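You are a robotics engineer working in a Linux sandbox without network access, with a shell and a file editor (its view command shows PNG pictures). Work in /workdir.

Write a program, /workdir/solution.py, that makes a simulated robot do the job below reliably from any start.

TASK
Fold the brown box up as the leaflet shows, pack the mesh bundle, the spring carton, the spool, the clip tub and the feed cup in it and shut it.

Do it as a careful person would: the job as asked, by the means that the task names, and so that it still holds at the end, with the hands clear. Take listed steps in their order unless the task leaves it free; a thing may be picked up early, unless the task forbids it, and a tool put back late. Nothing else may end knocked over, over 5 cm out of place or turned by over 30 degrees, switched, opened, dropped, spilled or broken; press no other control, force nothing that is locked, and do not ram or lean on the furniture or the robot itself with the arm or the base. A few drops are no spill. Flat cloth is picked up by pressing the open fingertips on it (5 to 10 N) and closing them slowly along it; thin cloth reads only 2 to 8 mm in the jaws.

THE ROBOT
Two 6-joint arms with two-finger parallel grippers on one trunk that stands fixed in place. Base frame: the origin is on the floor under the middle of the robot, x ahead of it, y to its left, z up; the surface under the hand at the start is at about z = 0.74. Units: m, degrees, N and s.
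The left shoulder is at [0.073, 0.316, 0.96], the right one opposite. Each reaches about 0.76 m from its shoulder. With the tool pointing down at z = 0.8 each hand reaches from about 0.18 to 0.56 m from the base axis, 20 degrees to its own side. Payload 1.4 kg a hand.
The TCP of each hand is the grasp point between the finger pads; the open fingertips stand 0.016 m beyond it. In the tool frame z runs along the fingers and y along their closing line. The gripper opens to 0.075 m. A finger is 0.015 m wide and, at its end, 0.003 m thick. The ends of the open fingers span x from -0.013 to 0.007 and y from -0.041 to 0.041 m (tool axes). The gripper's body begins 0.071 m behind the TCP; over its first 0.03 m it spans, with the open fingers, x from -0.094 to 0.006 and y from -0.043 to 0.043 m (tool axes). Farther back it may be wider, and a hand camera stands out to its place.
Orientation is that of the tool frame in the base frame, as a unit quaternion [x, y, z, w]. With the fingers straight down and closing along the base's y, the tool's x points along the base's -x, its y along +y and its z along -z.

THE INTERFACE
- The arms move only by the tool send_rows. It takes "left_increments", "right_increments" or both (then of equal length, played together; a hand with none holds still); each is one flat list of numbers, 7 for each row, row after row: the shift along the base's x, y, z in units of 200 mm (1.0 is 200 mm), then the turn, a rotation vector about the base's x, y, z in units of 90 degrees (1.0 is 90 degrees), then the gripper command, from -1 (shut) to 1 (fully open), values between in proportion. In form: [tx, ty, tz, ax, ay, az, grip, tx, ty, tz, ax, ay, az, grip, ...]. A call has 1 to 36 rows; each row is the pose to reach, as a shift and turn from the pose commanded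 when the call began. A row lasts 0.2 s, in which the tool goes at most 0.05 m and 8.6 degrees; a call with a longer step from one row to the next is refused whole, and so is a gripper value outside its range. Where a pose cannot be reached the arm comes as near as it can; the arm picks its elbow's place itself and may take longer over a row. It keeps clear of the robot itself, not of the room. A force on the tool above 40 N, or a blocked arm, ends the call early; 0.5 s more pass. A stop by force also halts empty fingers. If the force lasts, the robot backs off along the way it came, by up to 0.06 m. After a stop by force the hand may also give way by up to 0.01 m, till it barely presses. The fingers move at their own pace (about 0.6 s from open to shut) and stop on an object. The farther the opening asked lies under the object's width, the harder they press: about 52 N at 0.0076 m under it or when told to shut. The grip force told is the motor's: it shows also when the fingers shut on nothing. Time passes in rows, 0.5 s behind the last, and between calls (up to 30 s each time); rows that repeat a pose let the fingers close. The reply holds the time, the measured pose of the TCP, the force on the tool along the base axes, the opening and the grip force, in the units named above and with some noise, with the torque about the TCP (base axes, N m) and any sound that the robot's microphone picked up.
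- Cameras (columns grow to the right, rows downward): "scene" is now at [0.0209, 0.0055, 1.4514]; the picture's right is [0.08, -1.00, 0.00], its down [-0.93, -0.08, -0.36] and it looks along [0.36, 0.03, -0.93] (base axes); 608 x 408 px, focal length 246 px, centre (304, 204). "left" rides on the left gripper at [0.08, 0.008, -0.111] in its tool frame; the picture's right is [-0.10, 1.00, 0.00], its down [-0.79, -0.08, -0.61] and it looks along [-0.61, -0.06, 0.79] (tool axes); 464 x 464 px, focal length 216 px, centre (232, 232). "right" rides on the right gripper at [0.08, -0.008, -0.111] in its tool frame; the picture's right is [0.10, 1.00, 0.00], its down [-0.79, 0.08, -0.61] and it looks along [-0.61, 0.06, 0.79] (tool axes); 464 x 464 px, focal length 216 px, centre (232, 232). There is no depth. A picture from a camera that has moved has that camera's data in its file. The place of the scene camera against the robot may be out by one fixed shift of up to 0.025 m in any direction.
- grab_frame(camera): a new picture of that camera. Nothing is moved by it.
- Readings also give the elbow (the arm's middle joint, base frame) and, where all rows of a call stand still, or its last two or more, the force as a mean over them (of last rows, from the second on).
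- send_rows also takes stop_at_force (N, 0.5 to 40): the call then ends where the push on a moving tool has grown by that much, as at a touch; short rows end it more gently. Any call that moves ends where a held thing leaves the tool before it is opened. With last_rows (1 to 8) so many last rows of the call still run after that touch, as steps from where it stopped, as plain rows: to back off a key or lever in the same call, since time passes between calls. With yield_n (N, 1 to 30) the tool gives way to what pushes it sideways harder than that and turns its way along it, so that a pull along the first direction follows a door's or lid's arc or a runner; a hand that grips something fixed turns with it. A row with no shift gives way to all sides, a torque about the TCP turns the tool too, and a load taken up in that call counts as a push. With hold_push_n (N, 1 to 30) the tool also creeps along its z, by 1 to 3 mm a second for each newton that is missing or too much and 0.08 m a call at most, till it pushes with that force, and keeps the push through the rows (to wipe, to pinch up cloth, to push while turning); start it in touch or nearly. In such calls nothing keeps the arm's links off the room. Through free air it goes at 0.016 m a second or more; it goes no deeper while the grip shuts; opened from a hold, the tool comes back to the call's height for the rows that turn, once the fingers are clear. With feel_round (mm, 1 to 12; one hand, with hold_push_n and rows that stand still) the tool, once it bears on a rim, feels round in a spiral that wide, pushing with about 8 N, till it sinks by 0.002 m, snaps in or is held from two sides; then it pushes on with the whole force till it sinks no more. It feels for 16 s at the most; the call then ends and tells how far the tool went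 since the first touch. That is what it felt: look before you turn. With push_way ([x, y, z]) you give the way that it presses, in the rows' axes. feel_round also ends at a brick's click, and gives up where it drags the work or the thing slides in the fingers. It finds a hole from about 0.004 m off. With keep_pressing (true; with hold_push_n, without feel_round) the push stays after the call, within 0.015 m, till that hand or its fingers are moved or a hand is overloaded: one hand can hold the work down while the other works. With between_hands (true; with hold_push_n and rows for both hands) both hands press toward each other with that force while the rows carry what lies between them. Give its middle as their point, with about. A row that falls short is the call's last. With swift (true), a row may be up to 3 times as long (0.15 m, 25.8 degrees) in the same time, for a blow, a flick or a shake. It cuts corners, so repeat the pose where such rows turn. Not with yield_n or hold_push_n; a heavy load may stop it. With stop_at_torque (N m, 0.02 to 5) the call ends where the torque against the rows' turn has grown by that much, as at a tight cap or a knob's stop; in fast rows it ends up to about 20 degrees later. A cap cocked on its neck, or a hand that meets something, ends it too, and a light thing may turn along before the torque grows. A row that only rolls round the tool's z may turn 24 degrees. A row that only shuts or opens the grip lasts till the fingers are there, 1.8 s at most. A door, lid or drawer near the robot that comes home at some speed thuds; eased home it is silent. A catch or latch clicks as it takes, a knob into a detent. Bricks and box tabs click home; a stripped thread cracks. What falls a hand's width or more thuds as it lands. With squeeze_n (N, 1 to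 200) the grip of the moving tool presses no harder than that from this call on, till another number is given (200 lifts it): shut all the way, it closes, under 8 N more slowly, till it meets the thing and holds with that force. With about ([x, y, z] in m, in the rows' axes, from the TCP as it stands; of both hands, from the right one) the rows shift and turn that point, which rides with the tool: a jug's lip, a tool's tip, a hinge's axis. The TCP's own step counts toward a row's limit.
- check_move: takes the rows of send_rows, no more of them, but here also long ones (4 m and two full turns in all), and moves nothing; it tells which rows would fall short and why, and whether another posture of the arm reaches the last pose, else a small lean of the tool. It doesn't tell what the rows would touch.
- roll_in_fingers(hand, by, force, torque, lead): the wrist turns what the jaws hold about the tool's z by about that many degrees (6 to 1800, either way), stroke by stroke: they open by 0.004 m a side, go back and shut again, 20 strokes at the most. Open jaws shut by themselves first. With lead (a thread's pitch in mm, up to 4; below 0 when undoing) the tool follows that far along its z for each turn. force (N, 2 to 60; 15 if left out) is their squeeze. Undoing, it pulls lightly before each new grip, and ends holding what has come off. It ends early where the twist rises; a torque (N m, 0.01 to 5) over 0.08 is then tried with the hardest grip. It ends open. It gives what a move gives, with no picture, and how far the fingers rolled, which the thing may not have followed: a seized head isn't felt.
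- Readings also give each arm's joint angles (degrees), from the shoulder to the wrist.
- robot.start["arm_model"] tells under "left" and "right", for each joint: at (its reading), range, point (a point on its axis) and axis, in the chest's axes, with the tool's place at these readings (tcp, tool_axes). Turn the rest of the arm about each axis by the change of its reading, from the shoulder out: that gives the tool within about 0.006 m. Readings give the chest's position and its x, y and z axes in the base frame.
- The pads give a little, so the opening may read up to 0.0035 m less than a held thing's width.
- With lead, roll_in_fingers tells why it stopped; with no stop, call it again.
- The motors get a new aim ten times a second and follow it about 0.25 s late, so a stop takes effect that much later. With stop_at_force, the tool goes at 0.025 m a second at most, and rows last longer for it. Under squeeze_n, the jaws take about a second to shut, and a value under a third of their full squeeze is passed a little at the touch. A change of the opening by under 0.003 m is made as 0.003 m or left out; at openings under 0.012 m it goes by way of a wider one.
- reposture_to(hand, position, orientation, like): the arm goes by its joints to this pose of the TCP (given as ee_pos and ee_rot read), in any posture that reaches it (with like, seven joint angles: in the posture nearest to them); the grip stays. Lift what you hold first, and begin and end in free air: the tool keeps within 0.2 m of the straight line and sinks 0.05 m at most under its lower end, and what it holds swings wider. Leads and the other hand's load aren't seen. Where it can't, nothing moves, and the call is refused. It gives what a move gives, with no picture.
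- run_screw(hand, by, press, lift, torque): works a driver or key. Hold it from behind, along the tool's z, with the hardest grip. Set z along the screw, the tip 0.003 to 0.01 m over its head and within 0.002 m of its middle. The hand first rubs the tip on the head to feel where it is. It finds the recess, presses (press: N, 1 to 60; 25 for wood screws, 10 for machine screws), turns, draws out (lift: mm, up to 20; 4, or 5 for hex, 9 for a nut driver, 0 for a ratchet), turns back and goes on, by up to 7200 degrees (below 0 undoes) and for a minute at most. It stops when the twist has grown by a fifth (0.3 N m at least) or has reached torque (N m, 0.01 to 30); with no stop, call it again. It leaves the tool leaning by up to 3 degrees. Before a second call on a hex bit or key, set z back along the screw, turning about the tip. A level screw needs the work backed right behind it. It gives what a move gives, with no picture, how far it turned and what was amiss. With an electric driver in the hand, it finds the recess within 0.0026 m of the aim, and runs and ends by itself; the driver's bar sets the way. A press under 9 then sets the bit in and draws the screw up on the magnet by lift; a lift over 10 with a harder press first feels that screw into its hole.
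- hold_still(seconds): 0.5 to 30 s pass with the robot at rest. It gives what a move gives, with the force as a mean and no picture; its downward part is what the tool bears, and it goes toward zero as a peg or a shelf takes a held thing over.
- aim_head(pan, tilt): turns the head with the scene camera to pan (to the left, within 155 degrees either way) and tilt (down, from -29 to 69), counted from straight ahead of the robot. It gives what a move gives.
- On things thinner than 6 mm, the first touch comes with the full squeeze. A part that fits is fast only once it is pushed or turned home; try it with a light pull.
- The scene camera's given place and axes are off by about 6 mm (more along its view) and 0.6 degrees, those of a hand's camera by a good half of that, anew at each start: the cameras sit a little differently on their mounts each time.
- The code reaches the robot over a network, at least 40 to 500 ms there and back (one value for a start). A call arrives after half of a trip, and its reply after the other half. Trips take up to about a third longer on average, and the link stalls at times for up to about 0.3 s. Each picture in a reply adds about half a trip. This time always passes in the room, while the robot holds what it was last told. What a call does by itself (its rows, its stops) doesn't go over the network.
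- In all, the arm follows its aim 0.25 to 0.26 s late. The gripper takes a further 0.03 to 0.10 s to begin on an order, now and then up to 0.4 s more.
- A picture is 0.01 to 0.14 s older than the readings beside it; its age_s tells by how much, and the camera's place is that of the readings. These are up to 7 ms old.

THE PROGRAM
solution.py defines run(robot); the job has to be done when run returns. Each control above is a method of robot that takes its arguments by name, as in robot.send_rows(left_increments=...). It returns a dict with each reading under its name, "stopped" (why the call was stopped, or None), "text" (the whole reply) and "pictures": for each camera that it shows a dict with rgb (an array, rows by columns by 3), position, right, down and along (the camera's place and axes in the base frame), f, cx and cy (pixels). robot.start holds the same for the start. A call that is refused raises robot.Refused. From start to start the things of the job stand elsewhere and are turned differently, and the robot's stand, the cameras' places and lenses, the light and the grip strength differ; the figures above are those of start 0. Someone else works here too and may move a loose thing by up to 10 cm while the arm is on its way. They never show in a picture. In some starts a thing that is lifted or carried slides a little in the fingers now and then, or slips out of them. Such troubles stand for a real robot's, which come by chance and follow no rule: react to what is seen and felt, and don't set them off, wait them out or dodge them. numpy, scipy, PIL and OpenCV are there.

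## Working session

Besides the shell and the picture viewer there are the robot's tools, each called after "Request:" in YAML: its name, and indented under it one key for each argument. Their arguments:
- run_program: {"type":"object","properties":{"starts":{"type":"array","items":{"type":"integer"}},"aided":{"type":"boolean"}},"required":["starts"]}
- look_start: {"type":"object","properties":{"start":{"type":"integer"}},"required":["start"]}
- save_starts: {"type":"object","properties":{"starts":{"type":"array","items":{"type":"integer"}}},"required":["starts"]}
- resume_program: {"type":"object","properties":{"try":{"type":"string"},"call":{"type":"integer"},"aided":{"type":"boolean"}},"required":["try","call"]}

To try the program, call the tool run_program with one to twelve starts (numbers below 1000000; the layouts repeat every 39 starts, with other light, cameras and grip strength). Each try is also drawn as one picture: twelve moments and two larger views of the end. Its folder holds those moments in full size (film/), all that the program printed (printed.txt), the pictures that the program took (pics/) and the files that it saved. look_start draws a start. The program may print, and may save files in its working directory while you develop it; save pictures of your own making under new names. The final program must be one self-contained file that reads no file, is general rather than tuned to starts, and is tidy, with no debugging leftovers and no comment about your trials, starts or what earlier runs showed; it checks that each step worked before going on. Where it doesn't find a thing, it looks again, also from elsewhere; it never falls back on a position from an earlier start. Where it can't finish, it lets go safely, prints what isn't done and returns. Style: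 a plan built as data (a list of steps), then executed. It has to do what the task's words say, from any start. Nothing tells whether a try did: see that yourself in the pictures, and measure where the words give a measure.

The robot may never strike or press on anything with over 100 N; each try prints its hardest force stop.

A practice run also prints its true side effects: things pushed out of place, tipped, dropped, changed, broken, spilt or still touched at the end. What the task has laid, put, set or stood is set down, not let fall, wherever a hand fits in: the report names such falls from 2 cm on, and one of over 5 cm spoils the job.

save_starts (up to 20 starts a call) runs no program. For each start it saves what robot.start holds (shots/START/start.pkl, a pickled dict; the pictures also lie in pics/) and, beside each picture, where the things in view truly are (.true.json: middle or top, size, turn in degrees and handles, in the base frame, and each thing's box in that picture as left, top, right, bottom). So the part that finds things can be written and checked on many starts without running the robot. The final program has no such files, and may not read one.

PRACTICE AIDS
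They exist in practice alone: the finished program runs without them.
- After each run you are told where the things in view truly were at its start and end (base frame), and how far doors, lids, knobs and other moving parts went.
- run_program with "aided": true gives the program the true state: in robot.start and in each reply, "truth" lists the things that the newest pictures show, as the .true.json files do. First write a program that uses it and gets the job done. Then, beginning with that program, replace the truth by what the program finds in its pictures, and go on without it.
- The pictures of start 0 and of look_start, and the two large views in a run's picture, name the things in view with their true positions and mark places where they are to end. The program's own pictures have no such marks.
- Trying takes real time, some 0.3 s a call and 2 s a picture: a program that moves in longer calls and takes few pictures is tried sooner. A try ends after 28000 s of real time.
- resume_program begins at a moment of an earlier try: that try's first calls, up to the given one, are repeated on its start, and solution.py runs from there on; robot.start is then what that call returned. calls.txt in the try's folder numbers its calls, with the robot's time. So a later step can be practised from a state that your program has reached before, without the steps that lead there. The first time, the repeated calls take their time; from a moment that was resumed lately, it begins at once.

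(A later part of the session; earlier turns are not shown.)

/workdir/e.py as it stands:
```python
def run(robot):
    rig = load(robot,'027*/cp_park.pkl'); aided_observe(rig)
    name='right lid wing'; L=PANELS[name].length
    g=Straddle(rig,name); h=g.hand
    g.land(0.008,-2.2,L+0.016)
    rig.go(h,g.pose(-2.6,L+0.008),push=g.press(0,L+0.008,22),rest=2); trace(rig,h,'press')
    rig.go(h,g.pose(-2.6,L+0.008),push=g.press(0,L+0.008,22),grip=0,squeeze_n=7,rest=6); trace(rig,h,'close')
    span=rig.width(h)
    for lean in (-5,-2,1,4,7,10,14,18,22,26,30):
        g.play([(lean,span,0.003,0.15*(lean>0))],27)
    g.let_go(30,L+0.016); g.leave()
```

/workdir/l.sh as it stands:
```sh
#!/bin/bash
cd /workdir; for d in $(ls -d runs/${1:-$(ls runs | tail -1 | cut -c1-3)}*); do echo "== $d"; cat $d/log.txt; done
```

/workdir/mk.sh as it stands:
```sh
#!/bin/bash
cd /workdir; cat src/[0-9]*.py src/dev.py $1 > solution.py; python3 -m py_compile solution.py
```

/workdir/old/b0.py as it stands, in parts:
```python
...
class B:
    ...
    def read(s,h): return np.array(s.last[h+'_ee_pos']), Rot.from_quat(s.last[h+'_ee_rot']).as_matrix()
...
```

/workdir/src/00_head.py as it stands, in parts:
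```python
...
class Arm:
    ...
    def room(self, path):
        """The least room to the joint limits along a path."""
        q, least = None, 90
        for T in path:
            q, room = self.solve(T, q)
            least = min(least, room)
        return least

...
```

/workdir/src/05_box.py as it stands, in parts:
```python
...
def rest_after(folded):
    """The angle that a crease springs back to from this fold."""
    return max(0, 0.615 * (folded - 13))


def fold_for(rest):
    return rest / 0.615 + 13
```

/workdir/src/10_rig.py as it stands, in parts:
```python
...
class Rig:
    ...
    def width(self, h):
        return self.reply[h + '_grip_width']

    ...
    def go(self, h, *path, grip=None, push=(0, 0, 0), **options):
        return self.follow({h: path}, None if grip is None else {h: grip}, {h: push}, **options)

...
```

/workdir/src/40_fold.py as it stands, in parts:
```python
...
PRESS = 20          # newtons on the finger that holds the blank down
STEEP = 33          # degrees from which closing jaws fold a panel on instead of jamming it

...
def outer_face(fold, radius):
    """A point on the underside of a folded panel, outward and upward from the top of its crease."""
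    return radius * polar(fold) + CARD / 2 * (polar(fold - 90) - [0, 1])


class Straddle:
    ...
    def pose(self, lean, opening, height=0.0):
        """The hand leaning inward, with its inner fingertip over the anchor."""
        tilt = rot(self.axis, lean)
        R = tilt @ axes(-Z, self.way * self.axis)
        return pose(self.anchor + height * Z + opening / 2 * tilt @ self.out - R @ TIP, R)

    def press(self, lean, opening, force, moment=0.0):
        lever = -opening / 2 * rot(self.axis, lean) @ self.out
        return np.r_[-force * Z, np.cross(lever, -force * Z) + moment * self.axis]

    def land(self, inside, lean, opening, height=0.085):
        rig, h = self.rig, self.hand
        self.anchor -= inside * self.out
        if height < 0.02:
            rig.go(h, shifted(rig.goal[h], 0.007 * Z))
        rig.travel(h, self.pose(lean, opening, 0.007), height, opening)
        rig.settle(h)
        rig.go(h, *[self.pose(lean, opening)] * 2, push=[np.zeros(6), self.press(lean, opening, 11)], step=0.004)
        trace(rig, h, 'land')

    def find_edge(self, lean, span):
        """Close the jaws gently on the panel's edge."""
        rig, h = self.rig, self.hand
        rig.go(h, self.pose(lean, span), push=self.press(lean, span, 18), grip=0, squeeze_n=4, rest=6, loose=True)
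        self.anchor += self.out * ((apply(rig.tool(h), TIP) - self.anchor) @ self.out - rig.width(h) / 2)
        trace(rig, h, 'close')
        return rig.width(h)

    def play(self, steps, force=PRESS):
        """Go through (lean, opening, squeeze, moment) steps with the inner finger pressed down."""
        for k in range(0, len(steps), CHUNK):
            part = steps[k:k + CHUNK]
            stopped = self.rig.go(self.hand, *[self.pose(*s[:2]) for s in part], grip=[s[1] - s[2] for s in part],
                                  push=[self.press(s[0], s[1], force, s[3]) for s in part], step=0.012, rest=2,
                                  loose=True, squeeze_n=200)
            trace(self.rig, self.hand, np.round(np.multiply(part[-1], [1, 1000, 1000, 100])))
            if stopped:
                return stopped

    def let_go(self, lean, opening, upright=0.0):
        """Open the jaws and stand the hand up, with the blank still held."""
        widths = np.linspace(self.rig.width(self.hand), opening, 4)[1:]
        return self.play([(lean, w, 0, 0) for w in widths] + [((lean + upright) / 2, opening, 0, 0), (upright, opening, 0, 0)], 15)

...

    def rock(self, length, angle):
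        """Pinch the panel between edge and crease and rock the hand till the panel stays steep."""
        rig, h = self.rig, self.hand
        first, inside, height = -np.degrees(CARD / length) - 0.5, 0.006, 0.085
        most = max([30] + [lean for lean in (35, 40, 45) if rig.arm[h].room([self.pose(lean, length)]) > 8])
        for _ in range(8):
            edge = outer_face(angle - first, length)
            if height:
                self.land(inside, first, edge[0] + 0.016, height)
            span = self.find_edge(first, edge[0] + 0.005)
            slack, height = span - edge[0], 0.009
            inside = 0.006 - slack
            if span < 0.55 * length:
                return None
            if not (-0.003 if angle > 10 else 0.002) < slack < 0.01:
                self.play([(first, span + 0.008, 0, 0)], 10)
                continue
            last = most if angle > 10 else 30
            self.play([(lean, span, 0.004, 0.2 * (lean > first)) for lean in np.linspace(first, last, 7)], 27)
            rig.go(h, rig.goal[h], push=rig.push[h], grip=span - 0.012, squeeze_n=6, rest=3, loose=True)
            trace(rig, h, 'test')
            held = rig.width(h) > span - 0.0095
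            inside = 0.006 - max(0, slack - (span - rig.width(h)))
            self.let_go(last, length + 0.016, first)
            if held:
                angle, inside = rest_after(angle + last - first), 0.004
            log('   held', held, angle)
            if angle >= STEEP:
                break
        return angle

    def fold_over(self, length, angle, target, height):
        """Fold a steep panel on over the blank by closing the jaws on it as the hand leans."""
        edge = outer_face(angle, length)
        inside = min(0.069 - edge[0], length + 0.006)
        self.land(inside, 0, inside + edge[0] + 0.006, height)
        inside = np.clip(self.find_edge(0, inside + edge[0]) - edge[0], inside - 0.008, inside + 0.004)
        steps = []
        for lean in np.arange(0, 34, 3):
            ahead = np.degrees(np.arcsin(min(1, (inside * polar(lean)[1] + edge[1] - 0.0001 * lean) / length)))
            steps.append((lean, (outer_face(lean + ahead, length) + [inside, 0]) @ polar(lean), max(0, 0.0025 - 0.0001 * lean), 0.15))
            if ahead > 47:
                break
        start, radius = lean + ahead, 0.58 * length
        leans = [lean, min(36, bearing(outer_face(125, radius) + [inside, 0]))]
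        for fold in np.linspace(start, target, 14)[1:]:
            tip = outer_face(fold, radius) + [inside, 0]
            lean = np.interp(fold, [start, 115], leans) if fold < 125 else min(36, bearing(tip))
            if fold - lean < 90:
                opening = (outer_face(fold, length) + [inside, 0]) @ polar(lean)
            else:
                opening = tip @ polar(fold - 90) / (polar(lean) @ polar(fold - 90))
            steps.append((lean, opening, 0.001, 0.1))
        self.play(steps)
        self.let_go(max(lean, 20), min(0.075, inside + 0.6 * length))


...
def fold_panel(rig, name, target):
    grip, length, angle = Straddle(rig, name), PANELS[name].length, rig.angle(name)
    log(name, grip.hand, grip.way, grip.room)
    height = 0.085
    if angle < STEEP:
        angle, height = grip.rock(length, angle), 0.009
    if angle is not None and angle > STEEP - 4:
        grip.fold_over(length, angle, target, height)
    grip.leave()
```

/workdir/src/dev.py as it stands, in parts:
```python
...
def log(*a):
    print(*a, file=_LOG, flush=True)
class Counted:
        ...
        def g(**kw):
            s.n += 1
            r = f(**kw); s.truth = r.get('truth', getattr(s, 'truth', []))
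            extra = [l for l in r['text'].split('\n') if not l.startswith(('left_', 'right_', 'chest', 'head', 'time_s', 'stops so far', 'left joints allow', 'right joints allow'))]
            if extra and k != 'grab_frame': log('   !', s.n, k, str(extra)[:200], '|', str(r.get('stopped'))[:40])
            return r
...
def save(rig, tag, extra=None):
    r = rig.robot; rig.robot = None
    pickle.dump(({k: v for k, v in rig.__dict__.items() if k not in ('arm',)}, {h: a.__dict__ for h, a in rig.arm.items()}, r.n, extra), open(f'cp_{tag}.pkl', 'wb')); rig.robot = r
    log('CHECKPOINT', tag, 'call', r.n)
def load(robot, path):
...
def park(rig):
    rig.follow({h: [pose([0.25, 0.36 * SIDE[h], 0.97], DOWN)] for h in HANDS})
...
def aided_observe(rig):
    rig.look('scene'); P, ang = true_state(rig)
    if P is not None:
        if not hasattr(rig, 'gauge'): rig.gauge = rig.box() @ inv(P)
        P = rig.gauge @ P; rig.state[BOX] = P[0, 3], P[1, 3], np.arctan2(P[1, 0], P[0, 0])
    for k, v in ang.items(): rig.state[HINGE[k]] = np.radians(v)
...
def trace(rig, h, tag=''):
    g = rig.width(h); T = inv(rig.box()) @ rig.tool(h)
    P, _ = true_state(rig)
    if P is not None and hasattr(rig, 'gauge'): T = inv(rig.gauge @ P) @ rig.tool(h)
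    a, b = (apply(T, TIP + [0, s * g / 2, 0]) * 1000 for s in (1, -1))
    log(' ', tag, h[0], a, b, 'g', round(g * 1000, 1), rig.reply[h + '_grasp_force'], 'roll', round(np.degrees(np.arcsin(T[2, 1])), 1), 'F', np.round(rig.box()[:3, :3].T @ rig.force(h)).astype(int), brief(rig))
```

Request:
resume_program:
  try: "027_start25"
  call: 65
  aided: true

```text
start 25: the program ran to its end; ended at 154 s after 21 calls; force stops 0; side effects: none; picture: runs/028_start25/film.png
truly, at the start (base frame, m): brown box middle [0.378, 0.141, 0.741], turned -178.0 degrees; mesh bundle middle [0.301, 0.398, 0.75], turned -98.0 degrees; brown box inside top [0.379, 0.139, 0.743], turned -178.0 degrees; spring carton middle [0.365, -0.343, 0.753], turned -99.0 degrees; spool middle [0.402, 0.428, 0.752], turned 62.0 degrees; clip tub middle [0.54, 0.387, 0.754], turned -44.0 degrees; feed cup middle [0.518, -0.258, 0.755], turned 28.0 degrees; brown box wall top middle [0.375, 0.274, 0.741], turned to -0.0 degrees (shut 90.0, open 0.0); brown box inner wall middle [0.374, 0.299, 0.741], turned to 0.0 degrees (shut 90.0, open 0.0); brown box front wall middle [0.376, 0.249, 0.741], turned to -0.0 degrees (shut 90.0, open 0.0); brown box right front ear middle [0.263, 0.248, 0.741], turned to -0.0 degrees (shut 90.0, open 0.0); brown box right side middle [0.265, 0.138, 0.741], turned to 0.0 degrees (shut 90.0, open 0.0); brown box left front ear middle [0.488, 0.254, 0.741], turned to -0.0 degrees (shut 90.0, open 0.0); brown box left side middle [0.492, 0.144, 0.741], turned to 0.0 degrees (shut 90.0, open 0.0); brown box lid flap middle [0.387, -0.169, 0.741], turned to 0.0 degrees (shut 90.0, open 0.0); brown box back wall middle [0.381, 0.033, 0.741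], turned to -0.0 degrees (shut 90.0, open 0.0)
truly, at the end (base frame, m): brown box middle [0.4, 0.144, 0.742], turned -180.0 degrees; mesh bundle middle [0.301, 0.398, 0.75], turned -98.0 degrees; brown box inside top [0.4, 0.143, 0.743], turned -180.0 degrees; spring carton middle [0.365, -0.343, 0.753], turned -99.0 degrees; spool middle [0.402, 0.428, 0.752], turned 62.0 degrees; clip tub middle [0.54, 0.387, 0.754], turned -44.0 degrees; feed cup middle [0.518, -0.258, 0.755], turned 28.0 degrees; brown box right lid wing middle [0.299, -0.071, 0.742], turned to 0.7 degrees (shut 90.0, open 0.0); brown box right back ear middle [0.303, 0.036, 0.762], turned to -0.5 degrees (shut 90.0, open 0.0); brown box lid middle [0.402, -0.067, 0.741], turned to 0.1 degrees (shut 90.0, open 0.0); brown box lid flap middle [0.403, -0.165, 0.742], turned to 0.2 degrees (shut 90.0, open 0.0); brown box back wall middle [0.401, 0.036, 0.742], turned to -0.1 degrees (shut 90.0, open 0.0); brown box right side middle [0.303, 0.144, 0.762], turned to 73.3 degrees (shut 90.0, open 0.0); brown box left lid wing middle [0.506, -0.069, 0.742], turned to 0.0 degrees (shut 90.0, open 0.0); brown box right front ear middle [0.302, 0.254, 0.762], turned to -0.5 degrees (shut 90.0, open 0.0); brown box left back ear middle [0.514, 0.038, 0.742], turned to 0.2 degrees (shut 90.0, open 0.0)
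truly, parts that move: brown box wall top turns from 90 (shut) to 0 (open) degrees: -0 at the start, -0 to -0 on the way, -0 at the end; brown box inner wall turns from 90 (shut) to 0 (open) degrees: 0 at the start, 0 to 0 on the way, -0 at the end; brown box front wall turns from 90 (shut) to 0 (open) degrees: -0 at the start, -0 to 0.1 on the way, 0.1 at the end; brown box right front ear turns from 90 (shut) to 0 (open) degrees: -0 at the start, -0.5 to -0 on the way, -0.5 at the end; brown box right side turns from 90 (shut) to 0 (open) degrees: 0 at the start, 0 to 73.4 on the way, 73.3 at the end; brown box left front ear turns from 90 (shut) to 0 (open) degrees: -0 at the start, -0 to 0.1 on the way, 0.1 at the end; brown box left side turns from 90 (shut) to 0 (open) degrees: 0 at the start, 0 to 0.3 on the way, 0.3 at the end; brown box lid flap turns from 90 (shut) to 0 (open) degrees: 0 at the start, 0 to 0.2 on the way, 0.2 at the end
```

```bash
cd /workdir; ./l.sh
```

```text
== runs/028_start25
  land r [130.7 213.8  -0.3] [ 79.8 213.6   1.5] g 50.9 0.1 roll -2.0 F [ 1  2 14] box 401 144 -179.9 RS=73
  press r [130.8 213.9  -1.7] [ 79.9 213.7  -0.1] g 50.9 0.0 roll -1.9 F [ 3  1 24] box 401 144 -179.9 RS=73
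  close r [122.  213.7  -1.8] [ 81.4 213.5  -0. ] g 40.6 9.4 roll -2.6 F [ 1  0 24] box 400 144 -179.8 RS=73
  [-5. 41.  3.  0.] r [123.6 215.6  -3.1] [ 84.7 215.5  -1. ] g 39.0 7.3 roll -3.1 F [-4 -1 26] box 400 144 -179.8 RS=73
  [-2. 41.  3.  0.] r [121.7 214.   -1.4] [ 82.7 213.9  -0.4] g 39.0 7.2 roll -1.3 F [ 3  0 28] box 400 144 -179.8 RLW=2 RS=73
  [ 1. 41.  3. 15.] r [121.2 214.2   0.6] [ 82.5 214.   -0.7] g 38.7 6.4 roll 1.9 F [ 2  0 28] box 400 144 -179.8 RLW=6 RS=73
  [ 4. 41.  3. 15.] r [120.4 214.2   2.1] [ 81.8 214.1  -0.7] g 38.7 5.9 roll 4.0 F [ 3  0 26] box 400 144 -179.8 RLW=8 RS=73
  [ 7. 41.  3. 15.] r [120.  214.3   4.1] [ 81.6 214.1  -0.9] g 38.7 5.2 roll 7.4 F [ 2  0 27] box 400 144 -179.8 RLW=11 RS=73
  [10. 41.  3. 15.] r [117.8 214.2   5.7] [ 81.3 214.   -1. ] g 37.1 0.0 roll 10.4 F [ 2  0 26] box 400 144 -179.8 RS=73
  [14. 41.  3. 15.] r [116.8 214.5   7.7] [ 80.8 214.3  -1.4] g 37.1 0.0 roll 14.2 F [ 3  1 27] box 400 144 -179.8 RS=73
  [18. 41.  3. 15.] r [115.4 214.4   9.9] [ 80.4 214.3  -1.5] g 36.8 0.1 roll 18.1 F [ 1  0 26] box 400 144 -179.8 RS=73
  [22. 41.  3. 15.] r [114.1 214.7  11.8] [ 80.  214.4  -2. ] g 36.8 0.0 roll 22.1 F [ 2  2 27] box 400 144 -179.8 RS=73
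  [26. 41.  3. 15.] r [112.5 214.9  13.7] [ 79.7 214.5  -2.3] g 36.5 0.0 roll 25.9 F [ 2  2 26] box 400 144 -179.8 RS=73
  [30. 41.  3. 15.] r [110.9 215.1  15.1] [ 79.3 214.7  -3.1] g 36.5 0.1 roll 29.9 F [ 3  3 25] box 400 144 -179.8 RS=73
  [ 0. 51.  0.  0.] r [133.1 213.3   1.9] [ 81.9 213.6   1.1] g 51.2 0.0 roll 0.9 F [-1 -2 15] box 400 144 -179.8 RS=73
  leave r [131.2 215.1  75.5] [ 79.7 215.4  75.4] g 51.5 0.1 roll 0.1 F [ 0  0 -2] box 400 144 -179.8 RS=73
```

```bash
cd /workdir; sed -i 's/for lean in (-5,-2,1,4,7,10,14,18,22,26,30):/for lean in (-3,1,6,11,16,21,26,31):/; s/(lean,span,0.003,/(lean,span,0.005,/' e.py; ./mk.sh e.py
```

```text
(no output)
```

Request:
resume_program:
  try: "027_start25"
  call: 65
  aided: true

```text
start 25: the program ran to its end; ended at 151 s after 18 calls; force stops 0; side effects: none; picture: runs/029_start25/film.png
truly, at the start (base frame, m): brown box middle [0.378, 0.141, 0.741], turned -178.0 degrees; mesh bundle middle [0.301, 0.398, 0.75], turned -98.0 degrees; brown box inside top [0.379, 0.139, 0.743], turned -178.0 degrees; spring carton middle [0.365, -0.343, 0.753], turned -99.0 degrees; spool middle [0.402, 0.428, 0.752], turned 62.0 degrees; clip tub middle [0.54, 0.387, 0.754], turned -44.0 degrees; feed cup middle [0.518, -0.258, 0.755], turned 28.0 degrees; brown box wall top middle [0.375, 0.274, 0.741], turned to -0.0 degrees (shut 90.0, open 0.0); brown box inner wall middle [0.374, 0.299, 0.741], turned to 0.0 degrees (shut 90.0, open 0.0); brown box front wall middle [0.376, 0.249, 0.741], turned to -0.0 degrees (shut 90.0, open 0.0); brown box right front ear middle [0.263, 0.248, 0.741], turned to -0.0 degrees (shut 90.0, open 0.0); brown box right side middle [0.265, 0.138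, 0.741], turned to 0.0 degrees (shut 90.0, open 0.0); brown box left front ear middle [0.488, 0.254, 0.741], turned to -0.0 degrees (shut 90.0, open 0.0); brown box left side middle [0.492, 0.144, 0.741], turned to 0.0 degrees (shut 90.0, open 0.0); brown box lid flap middle [0.387, -0.169, 0.741], turned to 0.0 degrees (shut 90.0, open 0.0); brown box back wall middle [0.381, 0.033, 0.741], turned to -0.0 degrees (shut 90.0, open 0.0)
truly, at the end (base frame, m): brown box middle [0.4, 0.144, 0.742], turned -180.0 degrees; mesh bundle middle [0.301, 0.398, 0.75], turned -98.0 degrees; brown box inside top [0.4, 0.143, 0.743], turned -180.0 degrees; spring carton middle [0.365, -0.343, 0.753], turned -99.0 degrees; spool middle [0.402, 0.428, 0.752], turned 62.0 degrees; clip tub middle [0.54, 0.387, 0.754], turned -44.0 degrees; feed cup middle [0.518, -0.258, 0.755], turned 28.0 degrees; brown box right lid wing middle [0.299, -0.071, 0.743], turned to 5.9 degrees (shut 90.0, open 0.0); brown box right back ear middle [0.303, 0.036, 0.762], turned to -0.5 degrees (shut 90.0, open 0.0); brown box lid middle [0.402, -0.067, 0.741], turned to 0.1 degrees (shut 90.0, open 0.0); brown box lid flap middle [0.403, -0.165, 0.742], turned to 0.2 degrees (shut 90.0, open 0.0); brown box back wall middle [0.401, 0.036, 0.742], turned to -0.2 degrees (shut 90.0, open 0.0); brown box right side middle [0.303, 0.144, 0.762], turned to 73.3 degrees (shut 90.0, open 0.0); brown box left lid wing middle [0.506, -0.069, 0.742], turned to 0.0 degrees (shut 90.0, open 0.0); brown box right front ear middle [0.302, 0.254, 0.762], turned to -0.5 degrees (shut 90.0, open 0.0); brown box left back ear middle [0.514, 0.038, 0.742], turned to 0.2 degrees (shut 90.0, open 0.0)
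truly, parts that move: brown box wall top turns from 90 (shut) to 0 (open) degrees: -0 at the start, -0 to -0 on the way, -0 at the end; brown box inner wall turns from 90 (shut) to 0 (open) degrees: 0 at the start, 0 to 0 on the way, -0 at the end; brown box front wall turns from 90 (shut) to 0 (open) degrees: -0 at the start, -0 to 0.1 on the way, 0.1 at the end; brown box right front ear turns from 90 (shut) to 0 (open) degrees: -0 at the start, -0.5 to -0 on the way, -0.5 at the end; brown box right side turns from 90 (shut) to 0 (open) degrees: 0 at the start, 0 to 73.4 on the way, 73.3 at the end; brown box left front ear turns from 90 (shut) to 0 (open) degrees: -0 at the start, -0 to 0.1 on the way, 0.1 at the end; brown box left side turns from 90 (shut) to 0 (open) degrees: 0 at the start, 0 to 0.3 on the way, 0.3 at the end; brown box lid flap turns from 90 (shut) to 0 (open) degrees: 0 at the start, 0 to 0.2 on the way, 0.2 at the end
```

```bash
cd /workdir; ./l.sh
```

```text
== runs/029_start25
  land r [131.5 213.9  -0.2] [ 80.6 213.6   1.6] g 50.9 0.2 roll -2.0 F [ 1  0 14] box 401 144 -179.9 RS=73
  press r [131.7 214.   -1.4] [ 80.9 213.6   0.1] g 50.9 0.0 roll -1.6 F [ 3  1 24] box 401 144 -179.9 RS=73
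  close r [122.1 213.7  -1.7] [ 82.1 213.4  -0. ] g 40.0 6.0 roll -2.4 F [ 1  0 24] box 400 144 -179.8 RS=73
  [-3. 40.  5.  0.] r [122.5 214.9  -2.6] [ 83.5 214.6  -1.1] g 39.0 21.6 roll -2.2 F [ 2 -1 29] box 400 144 -179.8 RS=73
  [ 1. 40.  5. 15.] r [120.9 214.    0.2] [ 81.9 213.7  -0.6] g 39.0 20.3 roll 1.2 F [ 2 -1 27] box 400 144 -179.8 RLW=5 RS=73
  [ 6. 40.  5. 15.] r [120.7 215.    3.3] [ 82.2 214.7  -1.1] g 38.7 19.0 roll 6.6 F [ 2 -2 28] box 400 144 -179.8 RLW=11 RS=73
  [11. 40.  5. 15.] r [118.5 214.3   6.2] [ 80.8 213.8  -1.1] g 38.4 17.3 roll 11.0 F [ 3  1 27] box 400 144 -179.8 RLW=16 RS=73
  [16. 40.  5. 15.] r [116.8 214.7   9. ] [ 80.2 214.3  -1.6] g 38.1 14.6 roll 16.2 F [ 2  1 26] box 401 144 -179.9 RLW=22 RS=73
  [21. 40.  5. 15.] r [112.1 214.8  10.5] [ 80.2 214.5  -1.8] g 34.2 0.1 roll 21.0 F [ 2  0 26] box 400 144 -179.8 RLW=6 RS=73
  [26. 40.  5. 15.] r [110.5 214.6  12.4] [ 79.8 214.3  -2.6] g 34.2 0.1 roll 25.9 F [ 2  2 25] box 400 144 -179.8 RLW=6 RS=73
  [31. 40.  5. 15.] r [108.3 215.3  14.1] [ 79.1 215.1  -3.2] g 33.9 0.0 roll 30.6 F [ 2  3 26] box 400 144 -179.8 RLW=6 RS=73
  [ 0. 51.  0.  0.] r [132.4 213.2   1.9] [ 81.8 213.5   1. ] g 50.6 0.1 roll 1.0 F [-2 -1 15] box 400 144 -179.8 RLW=6 RS=73
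  leave r [130.2 215.5  74.8] [ 79.6 215.6  74.6] g 50.6 0.0 roll 0.2 F [ 0  0 -1] box 400 144 -179.8 RLW=6 RS=73
```

```bash
cd /workdir; python - <<'EOF'
s=open('e.py').read()
a=s.index("    for lean in"); b=s.index("    g.let_go")
s=s[:a]+"    g.play([(-3.5,span,0.0045,0)]*2+[(lean,span,0.0045,0.15) for lean in (2,8,14,20,26,32)],25)\n    rig.robot.hold_still(seconds=2); trace(rig,h,'hold')\n"+s[b:]
open('e.py','w').write(s)
EOF
sed -i 's/step=0.012, rest=2,$/step=0.02, rest=2,/' src/40_fold.py; ./mk.sh e.py
```

```text
(no output)
```

Request:
resume_program:
  try: "027_start25"
  call: 65
  aided: true

```text
start 25: the program ran to its end; ended at 146 s after 12 calls; force stops 0; side effects: none; picture: runs/030_start25/film.png
truly, at the start (base frame, m): brown box middle [0.378, 0.141, 0.741], turned -178.0 degrees; mesh bundle middle [0.301, 0.398, 0.75], turned -98.0 degrees; brown box inside top [0.379, 0.139, 0.743], turned -178.0 degrees; spring carton middle [0.365, -0.343, 0.753], turned -99.0 degrees; spool middle [0.402, 0.428, 0.752], turned 62.0 degrees; clip tub middle [0.54, 0.387, 0.754], turned -44.0 degrees; feed cup middle [0.518, -0.258, 0.755], turned 28.0 degrees; brown box wall top middle [0.375, 0.274, 0.741], turned to -0.0 degrees (shut 90.0, open 0.0); brown box inner wall middle [0.374, 0.299, 0.741], turned to 0.0 degrees (shut 90.0, open 0.0); brown box front wall middle [0.376, 0.249, 0.741], turned to -0.0 degrees (shut 90.0, open 0.0); brown box right front ear middle [0.263, 0.248, 0.741], turned to -0.0 degrees (shut 90.0, open 0.0); brown box right side middle [0.265, 0.138, 0.741], turned to 0.0 degrees (shut 90.0, open 0.0); brown box left front ear middle [0.488, 0.254, 0.741], turned to -0.0 degrees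 (shut 90.0, open 0.0); brown box left side middle [0.492, 0.144, 0.741], turned to 0.0 degrees (shut 90.0, open 0.0); brown box lid flap middle [0.387, -0.169, 0.741], turned to 0.0 degrees (shut 90.0, open 0.0); brown box back wall middle [0.381, 0.033, 0.741], turned to -0.0 degrees (shut 90.0, open 0.0)
truly, at the end (base frame, m): brown box middle [0.4, 0.144, 0.742], turned -180.0 degrees; mesh bundle middle [0.301, 0.398, 0.75], turned -98.0 degrees; brown box inside top [0.4, 0.143, 0.743], turned -180.0 degrees; spring carton middle [0.365, -0.343, 0.753], turned -99.0 degrees; spool middle [0.402, 0.428, 0.752], turned 62.0 degrees; clip tub middle [0.54, 0.387, 0.754], turned -44.0 degrees; feed cup middle [0.518, -0.258, 0.755], turned 28.0 degrees; brown box right lid wing middle [0.298, -0.071, 0.743], turned to 3.8 degrees (shut 90.0, open 0.0); brown box right back ear middle [0.303, 0.036, 0.762], turned to -0.5 degrees (shut 90.0, open 0.0); brown box lid middle [0.402, -0.067, 0.741], turned to 0.1 degrees (shut 90.0, open 0.0); brown box lid flap middle [0.403, -0.165, 0.742], turned to 0.2 degrees (shut 90.0, open 0.0); brown box back wall middle [0.401, 0.036, 0.742], turned to -0.2 degrees (shut 90.0, open 0.0); brown box right side middle [0.303, 0.144, 0.762], turned to 73.3 degrees (shut 90.0, open 0.0); brown box left lid wing middle [0.505, -0.069, 0.742], turned to 0.1 degrees (shut 90.0, open 0.0); brown box right front ear middle [0.301, 0.254, 0.762], turned to -0.5 degrees (shut 90.0, open 0.0); brown box left back ear middle [0.514, 0.038, 0.742], turned to 0.2 degrees (shut 90.0, open 0.0)
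truly, parts that move: brown box wall top turns from 90 (shut) to 0 (open) degrees: -0 at the start, -0 to -0 on the way, -0 at the end; brown box inner wall turns from 90 (shut) to 0 (open) degrees: 0 at the start, 0 to 0 on the way, -0 at the end; brown box front wall turns from 90 (shut) to 0 (open) degrees: -0 at the start, -0 to 0.1 on the way, 0.1 at the end; brown box right front ear turns from 90 (shut) to 0 (open) degrees: -0 at the start, -0.5 to -0 on the way, -0.5 at the end; brown box right side turns from 90 (shut) to 0 (open) degrees: 0 at the start, 0 to 73.4 on the way, 73.3 at the end; brown box left front ear turns from 90 (shut) to 0 (open) degrees: -0 at the start, -0 to 0.1 on the way, 0.1 at the end; brown box left side turns from 90 (shut) to 0 (open) degrees: 0 at the start, 0 to 0.3 on the way, 0.3 at the end; brown box lid flap turns from 90 (shut) to 0 (open) degrees: 0 at the start, 0 to 0.2 on the way, 0.2 at the end
```

```bash
cd /workdir; ./l.sh
```

```text
== runs/030_start25
  land r [130.3 212.6  -0.3] [ 79.5 212.2   1.5] g 50.9 0.7 roll -2.0 F [ 0  0 12] box 401 144 -179.9 RS=73
  press r [130.5 212.5  -1.2] [ 79.7 212.1   0.2] g 50.9 0.1 roll -1.6 F [ 3  0 24] box 401 144 -179.9 RS=73
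  close r [122.1 212.2  -1.4] [ 81.1 211.9   0.2] g 41.0 6.9 roll -2.1 F [ 2  0 23] box 400 144 -179.8 RS=73
  [32. 41.  4. 15.] r [108.  214.   15.8] [ 77.5 213.4  -2.9] g 35.8 0.1 roll 31.5 F [ 2  2 24] box 400 144 -179.8 RLW=4 RS=73
  hold r [108.  214.   15.8] [ 77.5 213.4  -2.9] g 35.8 0.1 roll 31.5 F [ 2  2 24] box 400 144 -179.8 RLW=4 RS=73
  [ 0. 51.  0.  0.] r [131.8 211.8   1.7] [ 80.3 211.9   1.2] g 51.5 0.1 roll 0.5 F [-1 -3 15] box 400 144 -179.8 RLW=4 RS=73
  leave r [130.3 215.2  75.2] [ 78.8 215.5  75.2] g 51.5 0.0 roll 0.0 F [-2  0 -3] box 400 144 -179.8 RLW=4 RS=73
```

```bash
cd /workdir
python - <<'EOF'
s=open('src/40_fold.py').read()
s=s.replace("push=self.press(lean, span, 18), grip=0, squeeze_n=4, rest=6, loose=True)","push=self.press(lean, span, 20), grip=0, squeeze_n=7, rest=6, loose=True)")
s=s.replace("self.press(lean, opening, 11)], step=0.004)","self.press(lean, opening, 18)], step=0.004)")
a=s.index("    def rock(self"); b=s.index("    def fold_over(self")
s=s[:a]+'''    def rock(self, length, angle):
        """Pinch the panel between edge and crease and rock the hand till the panel stays steep."""
        rig, h = self.rig, self.hand
        first, wide, slips = -np.degrees(0.0023 / (length + 0.005)), length + 0.016, 0
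        most = max([30] + [lean for lean in (35, 40, 45) if rig.arm[h].room([self.pose(lean, length)]) > 8])
        self.land(0.006, 0.75 * first, wide)
        for _ in range(10):
            edge = outer_face(angle - first, length)[0]
            span = self.find_edge(first, edge + 0.004)
            if span < 0.55 * length:
                return None
            if not (-0.004 if angle > 3 else 0.0015) < span - edge < 0.01:
                self.play([(first, wide, 0, 0)], 15)
                self.land(0.005 - span + edge, 0.75 * first, wide, 0.009)
                continue
            last = min(most, 17 + 4 * angle + 8 * slips)
            self.play([(lean, span, 0.0045, 0.15 * (lean > first)) for lean in np.r_[first, np.linspace(first, last, 3 + int(last / 5))]], 25)
            rig.go(h, rig.goal[h], push=rig.push[h], grip=edge - 0.009, squeeze_n=7, rest=3, loose=True)
            trace(rig, h, 'test')
            if rig.width(h) > edge - 0.006:
                angle, slips = rest_after(angle + last - first + 1), 0
            else:
                slips += 1
            self.let_go(last, wide, 0.75 * first)
            log('   held', slips == 0, angle)
            if angle >= STEEP or slips > 2:
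                break
        self.anchor += max(0, span - edge - 0.002) * self.out
        return angle

'''+s[b:]
open('src/40_fold.py','w').write(s)
EOF
cat > e.py <<'EOF'
def run(robot):
    rig = load(robot,'027*/cp_park.pkl'); aided_observe(rig)
    for name,t in (('right lid wing',165),('lid flap',170),('left side',134)):
        fold_panel(rig,name,t); park(rig); aided_observe(rig); save(rig,name.replace(' ',''))
        if rig.angle(name)<60: return
EOF
./mk.sh e.py
```

```text
(no output)
```

Request:
resume_program:
  try: "027_start25"
  call: 65
  aided: true

```text
start 25: the program ran to its end; ended at 258 s after 65 calls; force stops 1, the hardest at 40 N; side effects: none; picture: runs/031_start25/film.png
truly, at the start (base frame, m): brown box middle [0.378, 0.141, 0.741], turned -178.0 degrees; mesh bundle middle [0.301, 0.398, 0.75], turned -98.0 degrees; brown box inside top [0.379, 0.139, 0.743], turned -178.0 degrees; spring carton middle [0.365, -0.343, 0.753], turned -99.0 degrees; spool middle [0.402, 0.428, 0.752], turned 62.0 degrees; clip tub middle [0.54, 0.387, 0.754], turned -44.0 degrees; feed cup middle [0.518, -0.258, 0.755], turned 28.0 degrees; brown box wall top middle [0.375, 0.274, 0.741], turned to -0.0 degrees (shut 90.0, open 0.0); brown box inner wall middle [0.374, 0.299, 0.741], turned to 0.0 degrees (shut 90.0, open 0.0); brown box front wall middle [0.376, 0.249, 0.741], turned to -0.0 degrees (shut 90.0, open 0.0); brown box right front ear middle [0.263, 0.248, 0.741], turned to -0.0 degrees (shut 90.0, open 0.0); brown box right side middle [0.265, 0.138, 0.741], turned to 0.0 degrees (shut 90.0, open 0.0); brown box left front ear middle [0.488, 0.254, 0.741], turned to -0.0 degrees (shut 90.0,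 open 0.0); brown box left side middle [0.492, 0.144, 0.741], turned to 0.0 degrees (shut 90.0, open 0.0); brown box lid flap middle [0.387, -0.169, 0.741], turned to 0.0 degrees (shut 90.0, open 0.0); brown box back wall middle [0.381, 0.033, 0.741], turned to -0.0 degrees (shut 90.0, open 0.0)
truly, at the end (base frame, m): brown box middle [0.394, 0.143, 0.742], turned 180.0 degrees; mesh bundle middle [0.301, 0.398, 0.75], turned -98.0 degrees; brown box inside top [0.394, 0.141, 0.743], turned 180.0 degrees; spring carton middle [0.365, -0.343, 0.753], turned -99.0 degrees; spool middle [0.402, 0.428, 0.752], turned 62.0 degrees; clip tub middle [0.54, 0.387, 0.754], turned -44.0 degrees; feed cup middle [0.518, -0.258, 0.755], turned 28.0 degrees; brown box right front ear middle [0.296, 0.253, 0.762], turned to -0.5 degrees (shut 90.0, open 0.0); brown box inner wall middle [0.394, 0.3, 0.742], turned to -0.0 degrees (shut 90.0, open 0.0); brown box wall top middle [0.394, 0.276, 0.742], turned to -0.0 degrees (shut 90.0, open 0.0); brown box front wall middle [0.394, 0.251, 0.742], turned to 0.1 degrees (shut 90.0, open 0.0); brown box right side middle [0.296, 0.143, 0.762], turned to 73.1 degrees (shut 90.0, open 0.0); brown box lid flap middle [0.394, -0.167, 0.742], turned to 0.3 degrees (shut 90.0, open 0.0); brown box right lid wing middle [0.297, -0.071, 0.755], turned to 52.3 degrees (shut 90.0, open 0.0); brown box left front ear middle [0.507, 0.253, 0.742], turned to 0.1 degrees (shut 90.0, open 0.0); brown box lid middle [0.394, -0.069, 0.741], turned to 0.1 degrees (shut 90.0, open 0.0)
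truly, parts that move: brown box wall top turns from 90 (shut) to 0 (open) degrees: -0 at the start, -0 to -0 on the way, -0 at the end; brown box inner wall turns from 90 (shut) to 0 (open) degrees: 0 at the start, 0 to 0 on the way, -0 at the end; brown box front wall turns from 90 (shut) to 0 (open) degrees: -0 at the start, -0 to 0.1 on the way, 0.1 at the end; brown box right front ear turns from 90 (shut) to 0 (open) degrees: -0 at the start, -0.5 to -0 on the way, -0.5 at the end; brown box right side turns from 90 (shut) to 0 (open) degrees: 0 at the start, 0 to 73.4 on the way, 73.1 at the end; brown box left front ear turns from 90 (shut) to 0 (open) degrees: -0 at the start, -0 to 0.1 on the way, 0.1 at the end; brown box left side turns from 90 (shut) to 0 (open) degrees: 0 at the start, 0 to 0.3 on the way, 0.3 at the end; brown box lid flap turns from 90 (shut) to 0 (open) degrees: 0 at the start, 0 to 0.3 on the way, 0.3 at the end
```

```bash
cd /workdir; ./l.sh
```

```text
== runs/031_start25
right lid wing right -1 3.848776669057301
  land r [132.1 212.3  -1.2] [ 80.9 212.    0.9] g 51.2 0.9 roll -2.4 F [ 0  2 19] box 401 144 -179.9 RS=73
  close r [121.7 212.1  -1.7] [ 82.1 211.6   0.4] g 39.7 15.9 roll -3.0 F [ 1  2 22] box 400 144 -179.9 RS=73
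  [17. 40.  4. 15.] r [116.8 213.5   9.8] [ 81.  213.   -1.1] g 37.4 12.9 roll 16.9 F [ 2  1 25] box 400 144 -179.9 RLW=23 RS=73
  test r [116.8 213.4   9.9] [ 81.  213.   -1.1] g 37.4 5.8 roll 17.1 F [ 1  1 25] box 400 144 -179.9 RLW=23 RS=73
  [-2. 51.  0.  0.] r [134.2 211.8  -0.5] [ 83.3 211.8   1.3] g 50.9 0.5 roll -2.1 F [-2 -1 14] box 399 144 -179.8 RLW=8 RS=73
   held True 5.4086220030313745
  close r [121.6 211.6  -1.3] [ 83.8 211.4   0.7] g 37.8 9.7 roll -3.0 F [ 2  2 20] box 399 144 -179.9 RLW=10 RS=73
  [30. 38.  4. 15.] r [112.1 214.1  13.8] [ 82.8 213.6  -2.6] g 33.6 3.3 roll 29.3 F [ 4  2 23] box 399 145 -179.8 RLW=45 RS=73
   ! 78 send_rows ['stopped in row 1 (right hand): the force on the tool passed its limit at 40 N (the readings are from after the stop); the commanded pose is now the measured one'] | stopped in row 1 (right hand): the force
  test r [117.4 216.   20.1] [ 92.2 216.2   5. ] g 29.4 0.0 roll 30.9 F [-1  0  1] box 399 144 -179.7 RLW=19 RS=73
  [-2. 51.  0.  0.] r [137.1 210.5  -1. ] [ 86.5 210.5   0.9] g 50.6 0.0 roll -2.1 F [ 0 -2 18] box 399 144 -179.7 RLW=19 RS=73
   held True 16.42242453489567
  close r [119.9 210.3  -1.7] [ 88.  209.9   0.3] g 32.0 8.7 roll -3.5 F [ 2  1 22] box 398 144 -179.7 RLW=19 RS=73
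  [30. 32.  4. 15.] r [111.  211.9  11.8] [ 84.7 211.3  -2.8] g 30.1 11.9 roll 28.9 F [ 3  1 27] box 398 144 -179.7 RLW=53 RS=73
  test r [111.  211.8  12. ] [ 84.5 211.3  -2.9] g 30.4 5.7 roll 29.3 F [ 0 -1 27] box 398 144 -179.7 RLW=54 RS=73
  [-2. 51.  0.  0.] r [138.1 209.9  -1.1] [ 87.  209.7   1.3] g 51.2 0.0 roll -2.7 F [-2 -1 18] box 398 144 -179.7 RLW=26 RS=73
   held True 23.19591309199221
  close r [117.8 210.8  -1.8] [ 86.9 210.3   0.3] g 31.0 3.1 roll -3.9 F [ 4  2 22] box 397 144 179.9 RLW=26 RS=73
  [30. 31.  4. 15.] r [108.7 212.5  10.9] [ 84.  211.8  -2.6] g 28.2 17.5 roll 28.6 F [ 3  1 27] box 397 144 179.9 RLW=61 RS=73
  test r [108.7 212.5  11.1] [ 83.8 211.7  -2.7] g 28.5 6.2 roll 28.9 F [ 3  1 27] box 397 144 179.9 RLW=61 RS=73
  [-2. 51.  0.  0.] r [136.6 211.4  -1.4] [ 86.  210.8   1. ] g 50.6 0.1 roll -2.8 F [-2 -2 17] box 397 144 179.9 RLW=32 RS=73
   held True 27.361608554606583
  close r [114.3 210.9  -1.5] [ 87.7 210.2   0.4] g 26.6 5.9 roll -4.1 F [ 2  1 23] box 396 143 179.8 RLW=37 RS=73
  [-3. 51.  0.  0.] r [136.4 211.6  -1.1] [ 86.3 210.4   2. ] g 50.2 0.1 roll -3.5 F [-3 -2 18] box 397 143 179.8 RLW=34 RS=73
  land r [121.4 205.5  -1.7] [ 71.3 204.7   1.4] g 50.2 0.1 roll -3.6 F [-1  0 22] box 397 143 179.8 RLW=34 RS=73
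  close r [119.3 205.5  -1.9] [ 74.3 204.7   0.3] g 45.1 4.1 roll -2.9 F [ 4  1 25] box 395 143 179.8 RLW=34 RS=73
  [-3. 51.  0.  0.] r [124.5 204.9  -1.6] [ 74.  204.2   1.4] g 50.6 0.0 roll -3.4 F [-3 -2 20] box 398 144 -180.0 RLW=34 RS=73
  land r [138.1 213.3  -1.7] [ 87.3 212.8   0.6] g 50.9 0.0 roll -2.5 F [ 2  1 24] box 398 144 -180.0 RLW=31 RS=73
  close r [115.5 213.9  -1.7] [ 87.1 213.3   0.2] g 28.5 4.1 roll -3.9 F [ 2  0 24] box 397 144 179.9 RLW=33 RS=73
   ! 105 send_rows ['stopped in row 2 (right hand): the held thing left the tool; the commanded pose is now the measured one'] | stopped in row 2 (right hand): the held 
  [30. 28.  4. 15.] r [104.6 214.2   8.1] [ 84.8 213.9  -2.9] g 22.7 0.1 roll 29.0 F [ 2  3 25] box 397 143 -179.7 RLW=78 RS=73
  test r [102.1 214.1   7.2] [ 84.2 213.7  -2.8] g 20.5 5.9 roll 28.9 F [-1  2 24] box 397 143 -179.8 RLW=82 RS=73
  [-2. 51.  0.  0.] r [137.2 212.   -0.6] [ 86.6 212.5   1.2] g 50.6 0.5 roll -2.0 F [-2 -1 16] box 397 143 -179.8 RLW=42 RS=73
   held False 27.361608554606583
  close r [110.9 212.2  -1.2] [ 88.2 212.    0.5] g 22.7 4.7 roll -4.3 F [-2  0 19] box 396 143 -179.9 RLW=47 RS=73
  [-3. 51.  0.  0.] r [136.7 213.5  -1.2] [ 86.2 213.4   1.4] g 50.6 0.0 roll -2.9 F [-4 -1 16] box 396 143 -179.9 RLW=42 RS=73
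  land r [124.8 214.2  -1.1] [ 74.2 214.    0.8] g 50.6 0.1 roll -2.2 F [ 1 -1 23] box 395 143 179.9 RLW=42 RS=73
  close r [101.4 213.4  -1.3] [ 75.6 213.3   0.1] g 25.9 4.3 roll -3.2 F [ 0 -1 23] box 394 143 179.9 RLW=64 RS=73
  [-3. 51.  0.  0.] r [125.8 213.7  -1.2] [ 74.9 213.5   1.1] g 50.9 1.1 roll -2.7 F [-4 -1 15] box 394 143 179.9 RLW=43 RS=73
  land r [114.  208.9  -1.5] [ 63.1 209.    0.7] g 50.9 1.0 roll -2.4 F [-1  0 21] box 394 143 179.9 RLW=43 RS=73
  close r [ 92.9 209.2  -1.9] [ 64.4 209.1  -0. ] g 28.5 4.4 roll -3.8 F [ 4  0 22] box 394 143 179.9 RLW=79 RS=73
  [30. 28.  4. 15.] r [ 81.2 210.7   8.2] [ 61.2 210.3  -3. ] g 23.0 0.1 roll 29.3 F [ 2  0 25] box 394 143 179.9 RLW=116 RS=73
  test r [ 81.2 210.7   8.2] [ 61.2 210.3  -3. ] g 23.0 0.1 roll 29.3 F [ 2  2 24] box 394 143 179.9 RLW=116 RS=73
  [-2. 51.  0.  0.] r [114.8 208.7  -1. ] [ 64.  208.6   0.7] g 50.9 0.0 roll -1.9 F [-1 -1 16] box 394 143 179.9 RLW=52 RS=73
   held False 27.361608554606583
  leave r [116.5 213.1  71.5] [ 65.6 213.1  73.3] g 50.9 0.2 roll -2.0 F [ 0  1 -2] box 394 143 179.9 RLW=52 RS=73
CHECKPOINT rightlidwing call 130
```

```bash
cd /workdir
python - <<'EOF'
s=open('src/40_fold.py').read()
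a=s.index("    def rock(self"); b=s.index("    def fold_over(self")
s=s[:a]+'''    def rock(self, length, angle):
        """Pinch the panel between edge and crease and rock the hand till the panel stays steep."""
        rig, h = self.rig, self.hand
        first, wide, slips, landed = -np.degrees(0.0023 / (length + 0.005)), length + 0.016, 0, True
        most = max([30] + [lean for lean in (35, 40, 45) if rig.arm[h].room([self.pose(lean, length)]) > 8])
        self.land(0.006, 0.75 * first, wide)
        for _ in range(10):
            edge = outer_face(angle - first, length)[0]
            span = self.find_edge(first, edge + 0.004)
            slack = span - edge
            if span < 0.5 * length:
                return 0
            if landed and not 0.0015 - 0.0002 * angle < slack < 0.01:
                self.let_go(first, wide, first)
                self.land(0.005 - slack, 0.75 * first, wide, 0.009)
                continue
            if angle > 5:
                angle = max(angle, np.degrees(np.arccos(min(1, span / length))) + first - 2)
            if angle >= STEEP:
                self.let_go(first, wide, first)
                break
            last = min(most, 17 + 4 * angle + 8 * slips)
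            stopped = self.play([(lean, span, 0.0045, 0.15 * (lean > first))
                                 for lean in np.r_[first, np.linspace(first, last, 3 + int(last / 5))]], 25)
            held = not stopped and rig.reply[h + '_grasp_force'] > 1.5
            self.let_go(last, wide, 0.75 * first)
            angle, slips = (rest_after(angle + last + 6.5), 0) if held else (angle, slips + 1)
            log('   held', held, angle)
            if angle >= STEEP or slips > 2:
                break
            landed = not held and angle < 5
            if landed:
                self.land(0.005, 0.75 * first, wide, 0.009)
        return angle

'''+s[b:]
s=s.replace("STEEP = 33 ","STEEP = 31 ").replace("if angle is not None and angle > STEEP - 4:","if angle > STEEP - 3:")
s=s.replace("        self.play(steps)\n","        for k in range(0, len(steps), 4): self.play(steps[k:k + 4])\n")
open('src/40_fold.py','w').write(s)
s=open('src/05_box.py').read()
s=s.replace("0.615 * (folded - 13)","0.61 * (folded - 11)").replace("rest / 0.615 + 13","rest / 0.61 + 11")
open('src/05_box.py','w').write(s)
EOF
./mk.sh e.py
```

```text
(no output)
```

Request:
resume_program:
  try: "027_start25"
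  call: 65
  aided: true

```text
start 25: the program ran to its end; ended at 189 s after 32 calls; force stops 0; side effects: none; picture: runs/032_start25/film.png
truly, at the start (base frame, m): brown box middle [0.378, 0.141, 0.741], turned -178.0 degrees; mesh bundle middle [0.301, 0.398, 0.75], turned -98.0 degrees; brown box inside top [0.379, 0.139, 0.743], turned -178.0 degrees; spring carton middle [0.365, -0.343, 0.753], turned -99.0 degrees; spool middle [0.402, 0.428, 0.752], turned 62.0 degrees; clip tub middle [0.54, 0.387, 0.754], turned -44.0 degrees; feed cup middle [0.518, -0.258, 0.755], turned 28.0 degrees; brown box wall top middle [0.375, 0.274, 0.741], turned to -0.0 degrees (shut 90.0, open 0.0); brown box inner wall middle [0.374, 0.299, 0.741], turned to 0.0 degrees (shut 90.0, open 0.0); brown box front wall middle [0.376, 0.249, 0.741], turned to -0.0 degrees (shut 90.0, open 0.0); brown box right front ear middle [0.263, 0.248, 0.741], turned to -0.0 degrees (shut 90.0, open 0.0); brown box right side middle [0.265, 0.138, 0.741], turned to 0.0 degrees (shut 90.0, open 0.0); brown box left front ear middle [0.488, 0.254, 0.741], turned to -0.0 degrees (shut 90.0, open 0.0); brown box left side middle [0.492, 0.144, 0.741], turned to 0.0 degrees (shut 90.0, open 0.0); brown box lid flap middle [0.387, -0.169, 0.741], turned to 0.0 degrees (shut 90.0, open 0.0); brown box back wall middle [0.381, 0.033, 0.741], turned to -0.0 degrees (shut 90.0, open 0.0)
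truly, at the end (base frame, m): brown box middle [0.401, 0.147, 0.742], turned -178.0 degrees; mesh bundle middle [0.301, 0.398, 0.75], turned -98.0 degrees; brown box inside top [0.401, 0.145, 0.743], turned -178.0 degrees; spring carton middle [0.365, -0.343, 0.753], turned -99.0 degrees; spool middle [0.402, 0.428, 0.752], turned 62.0 degrees; clip tub middle [0.54, 0.387, 0.754], turned -44.0 degrees; feed cup middle [0.518, -0.258, 0.755], turned 28.0 degrees; brown box right front ear middle [0.3, 0.254, 0.762], turned to -0.5 degrees (shut 90.0, open 0.0); brown box inner wall middle [0.396, 0.304, 0.742], turned to -0.0 degrees (shut 90.0, open 0.0); brown box wall top middle [0.397, 0.28, 0.742], turned to -0.0 degrees (shut 90.0, open 0.0); brown box front wall middle [0.398, 0.255, 0.742], turned to 0.1 degrees (shut 90.0, open 0.0); brown box right side middle [0.303, 0.144, 0.762], turned to 73.1 degrees (shut 90.0, open 0.0); brown box lid flap middle [0.41, -0.163, 0.742], turned to 0.4 degrees (shut 90.0, open 0.0); brown box left front ear middle [0.51, 0.26, 0.742], turned to 0.1 degrees (shut 90.0, open 0.0); brown box right lid wing middle [0.305, -0.071, 0.748], turned to 22.3 degrees (shut 90.0, open 0.0); brown box right back ear middle [0.306, 0.036, 0.762], turned to -0.5 degrees (shut 90.0, open 0.0)
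truly, parts that move: brown box wall top turns from 90 (shut) to 0 (open) degrees: -0 at the start, -0 to -0 on the way, -0 at the end; brown box inner wall turns from 90 (shut) to 0 (open) degrees: 0 at the start, 0 to 0 on the way, -0 at the end; brown box front wall turns from 90 (shut) to 0 (open) degrees: -0 at the start, -0 to 0.1 on the way, 0.1 at the end; brown box right front ear turns from 90 (shut) to 0 (open) degrees: -0 at the start, -0.5 to -0 on the way, -0.5 at the end; brown box right side turns from 90 (shut) to 0 (open) degrees: 0 at the start, 0 to 73.4 on the way, 73.1 at the end; brown box left front ear turns from 90 (shut) to 0 (open) degrees: -0 at the start, -0 to 0.1 on the way, 0.1 at the end; brown box left side turns from 90 (shut) to 0 (open) degrees: 0 at the start, 0 to 0.3 on the way, 0.3 at the end; brown box lid flap turns from 90 (shut) to 0 (open) degrees: 0 at the start, 0 to 0.4 on the way, 0.4 at the end
```

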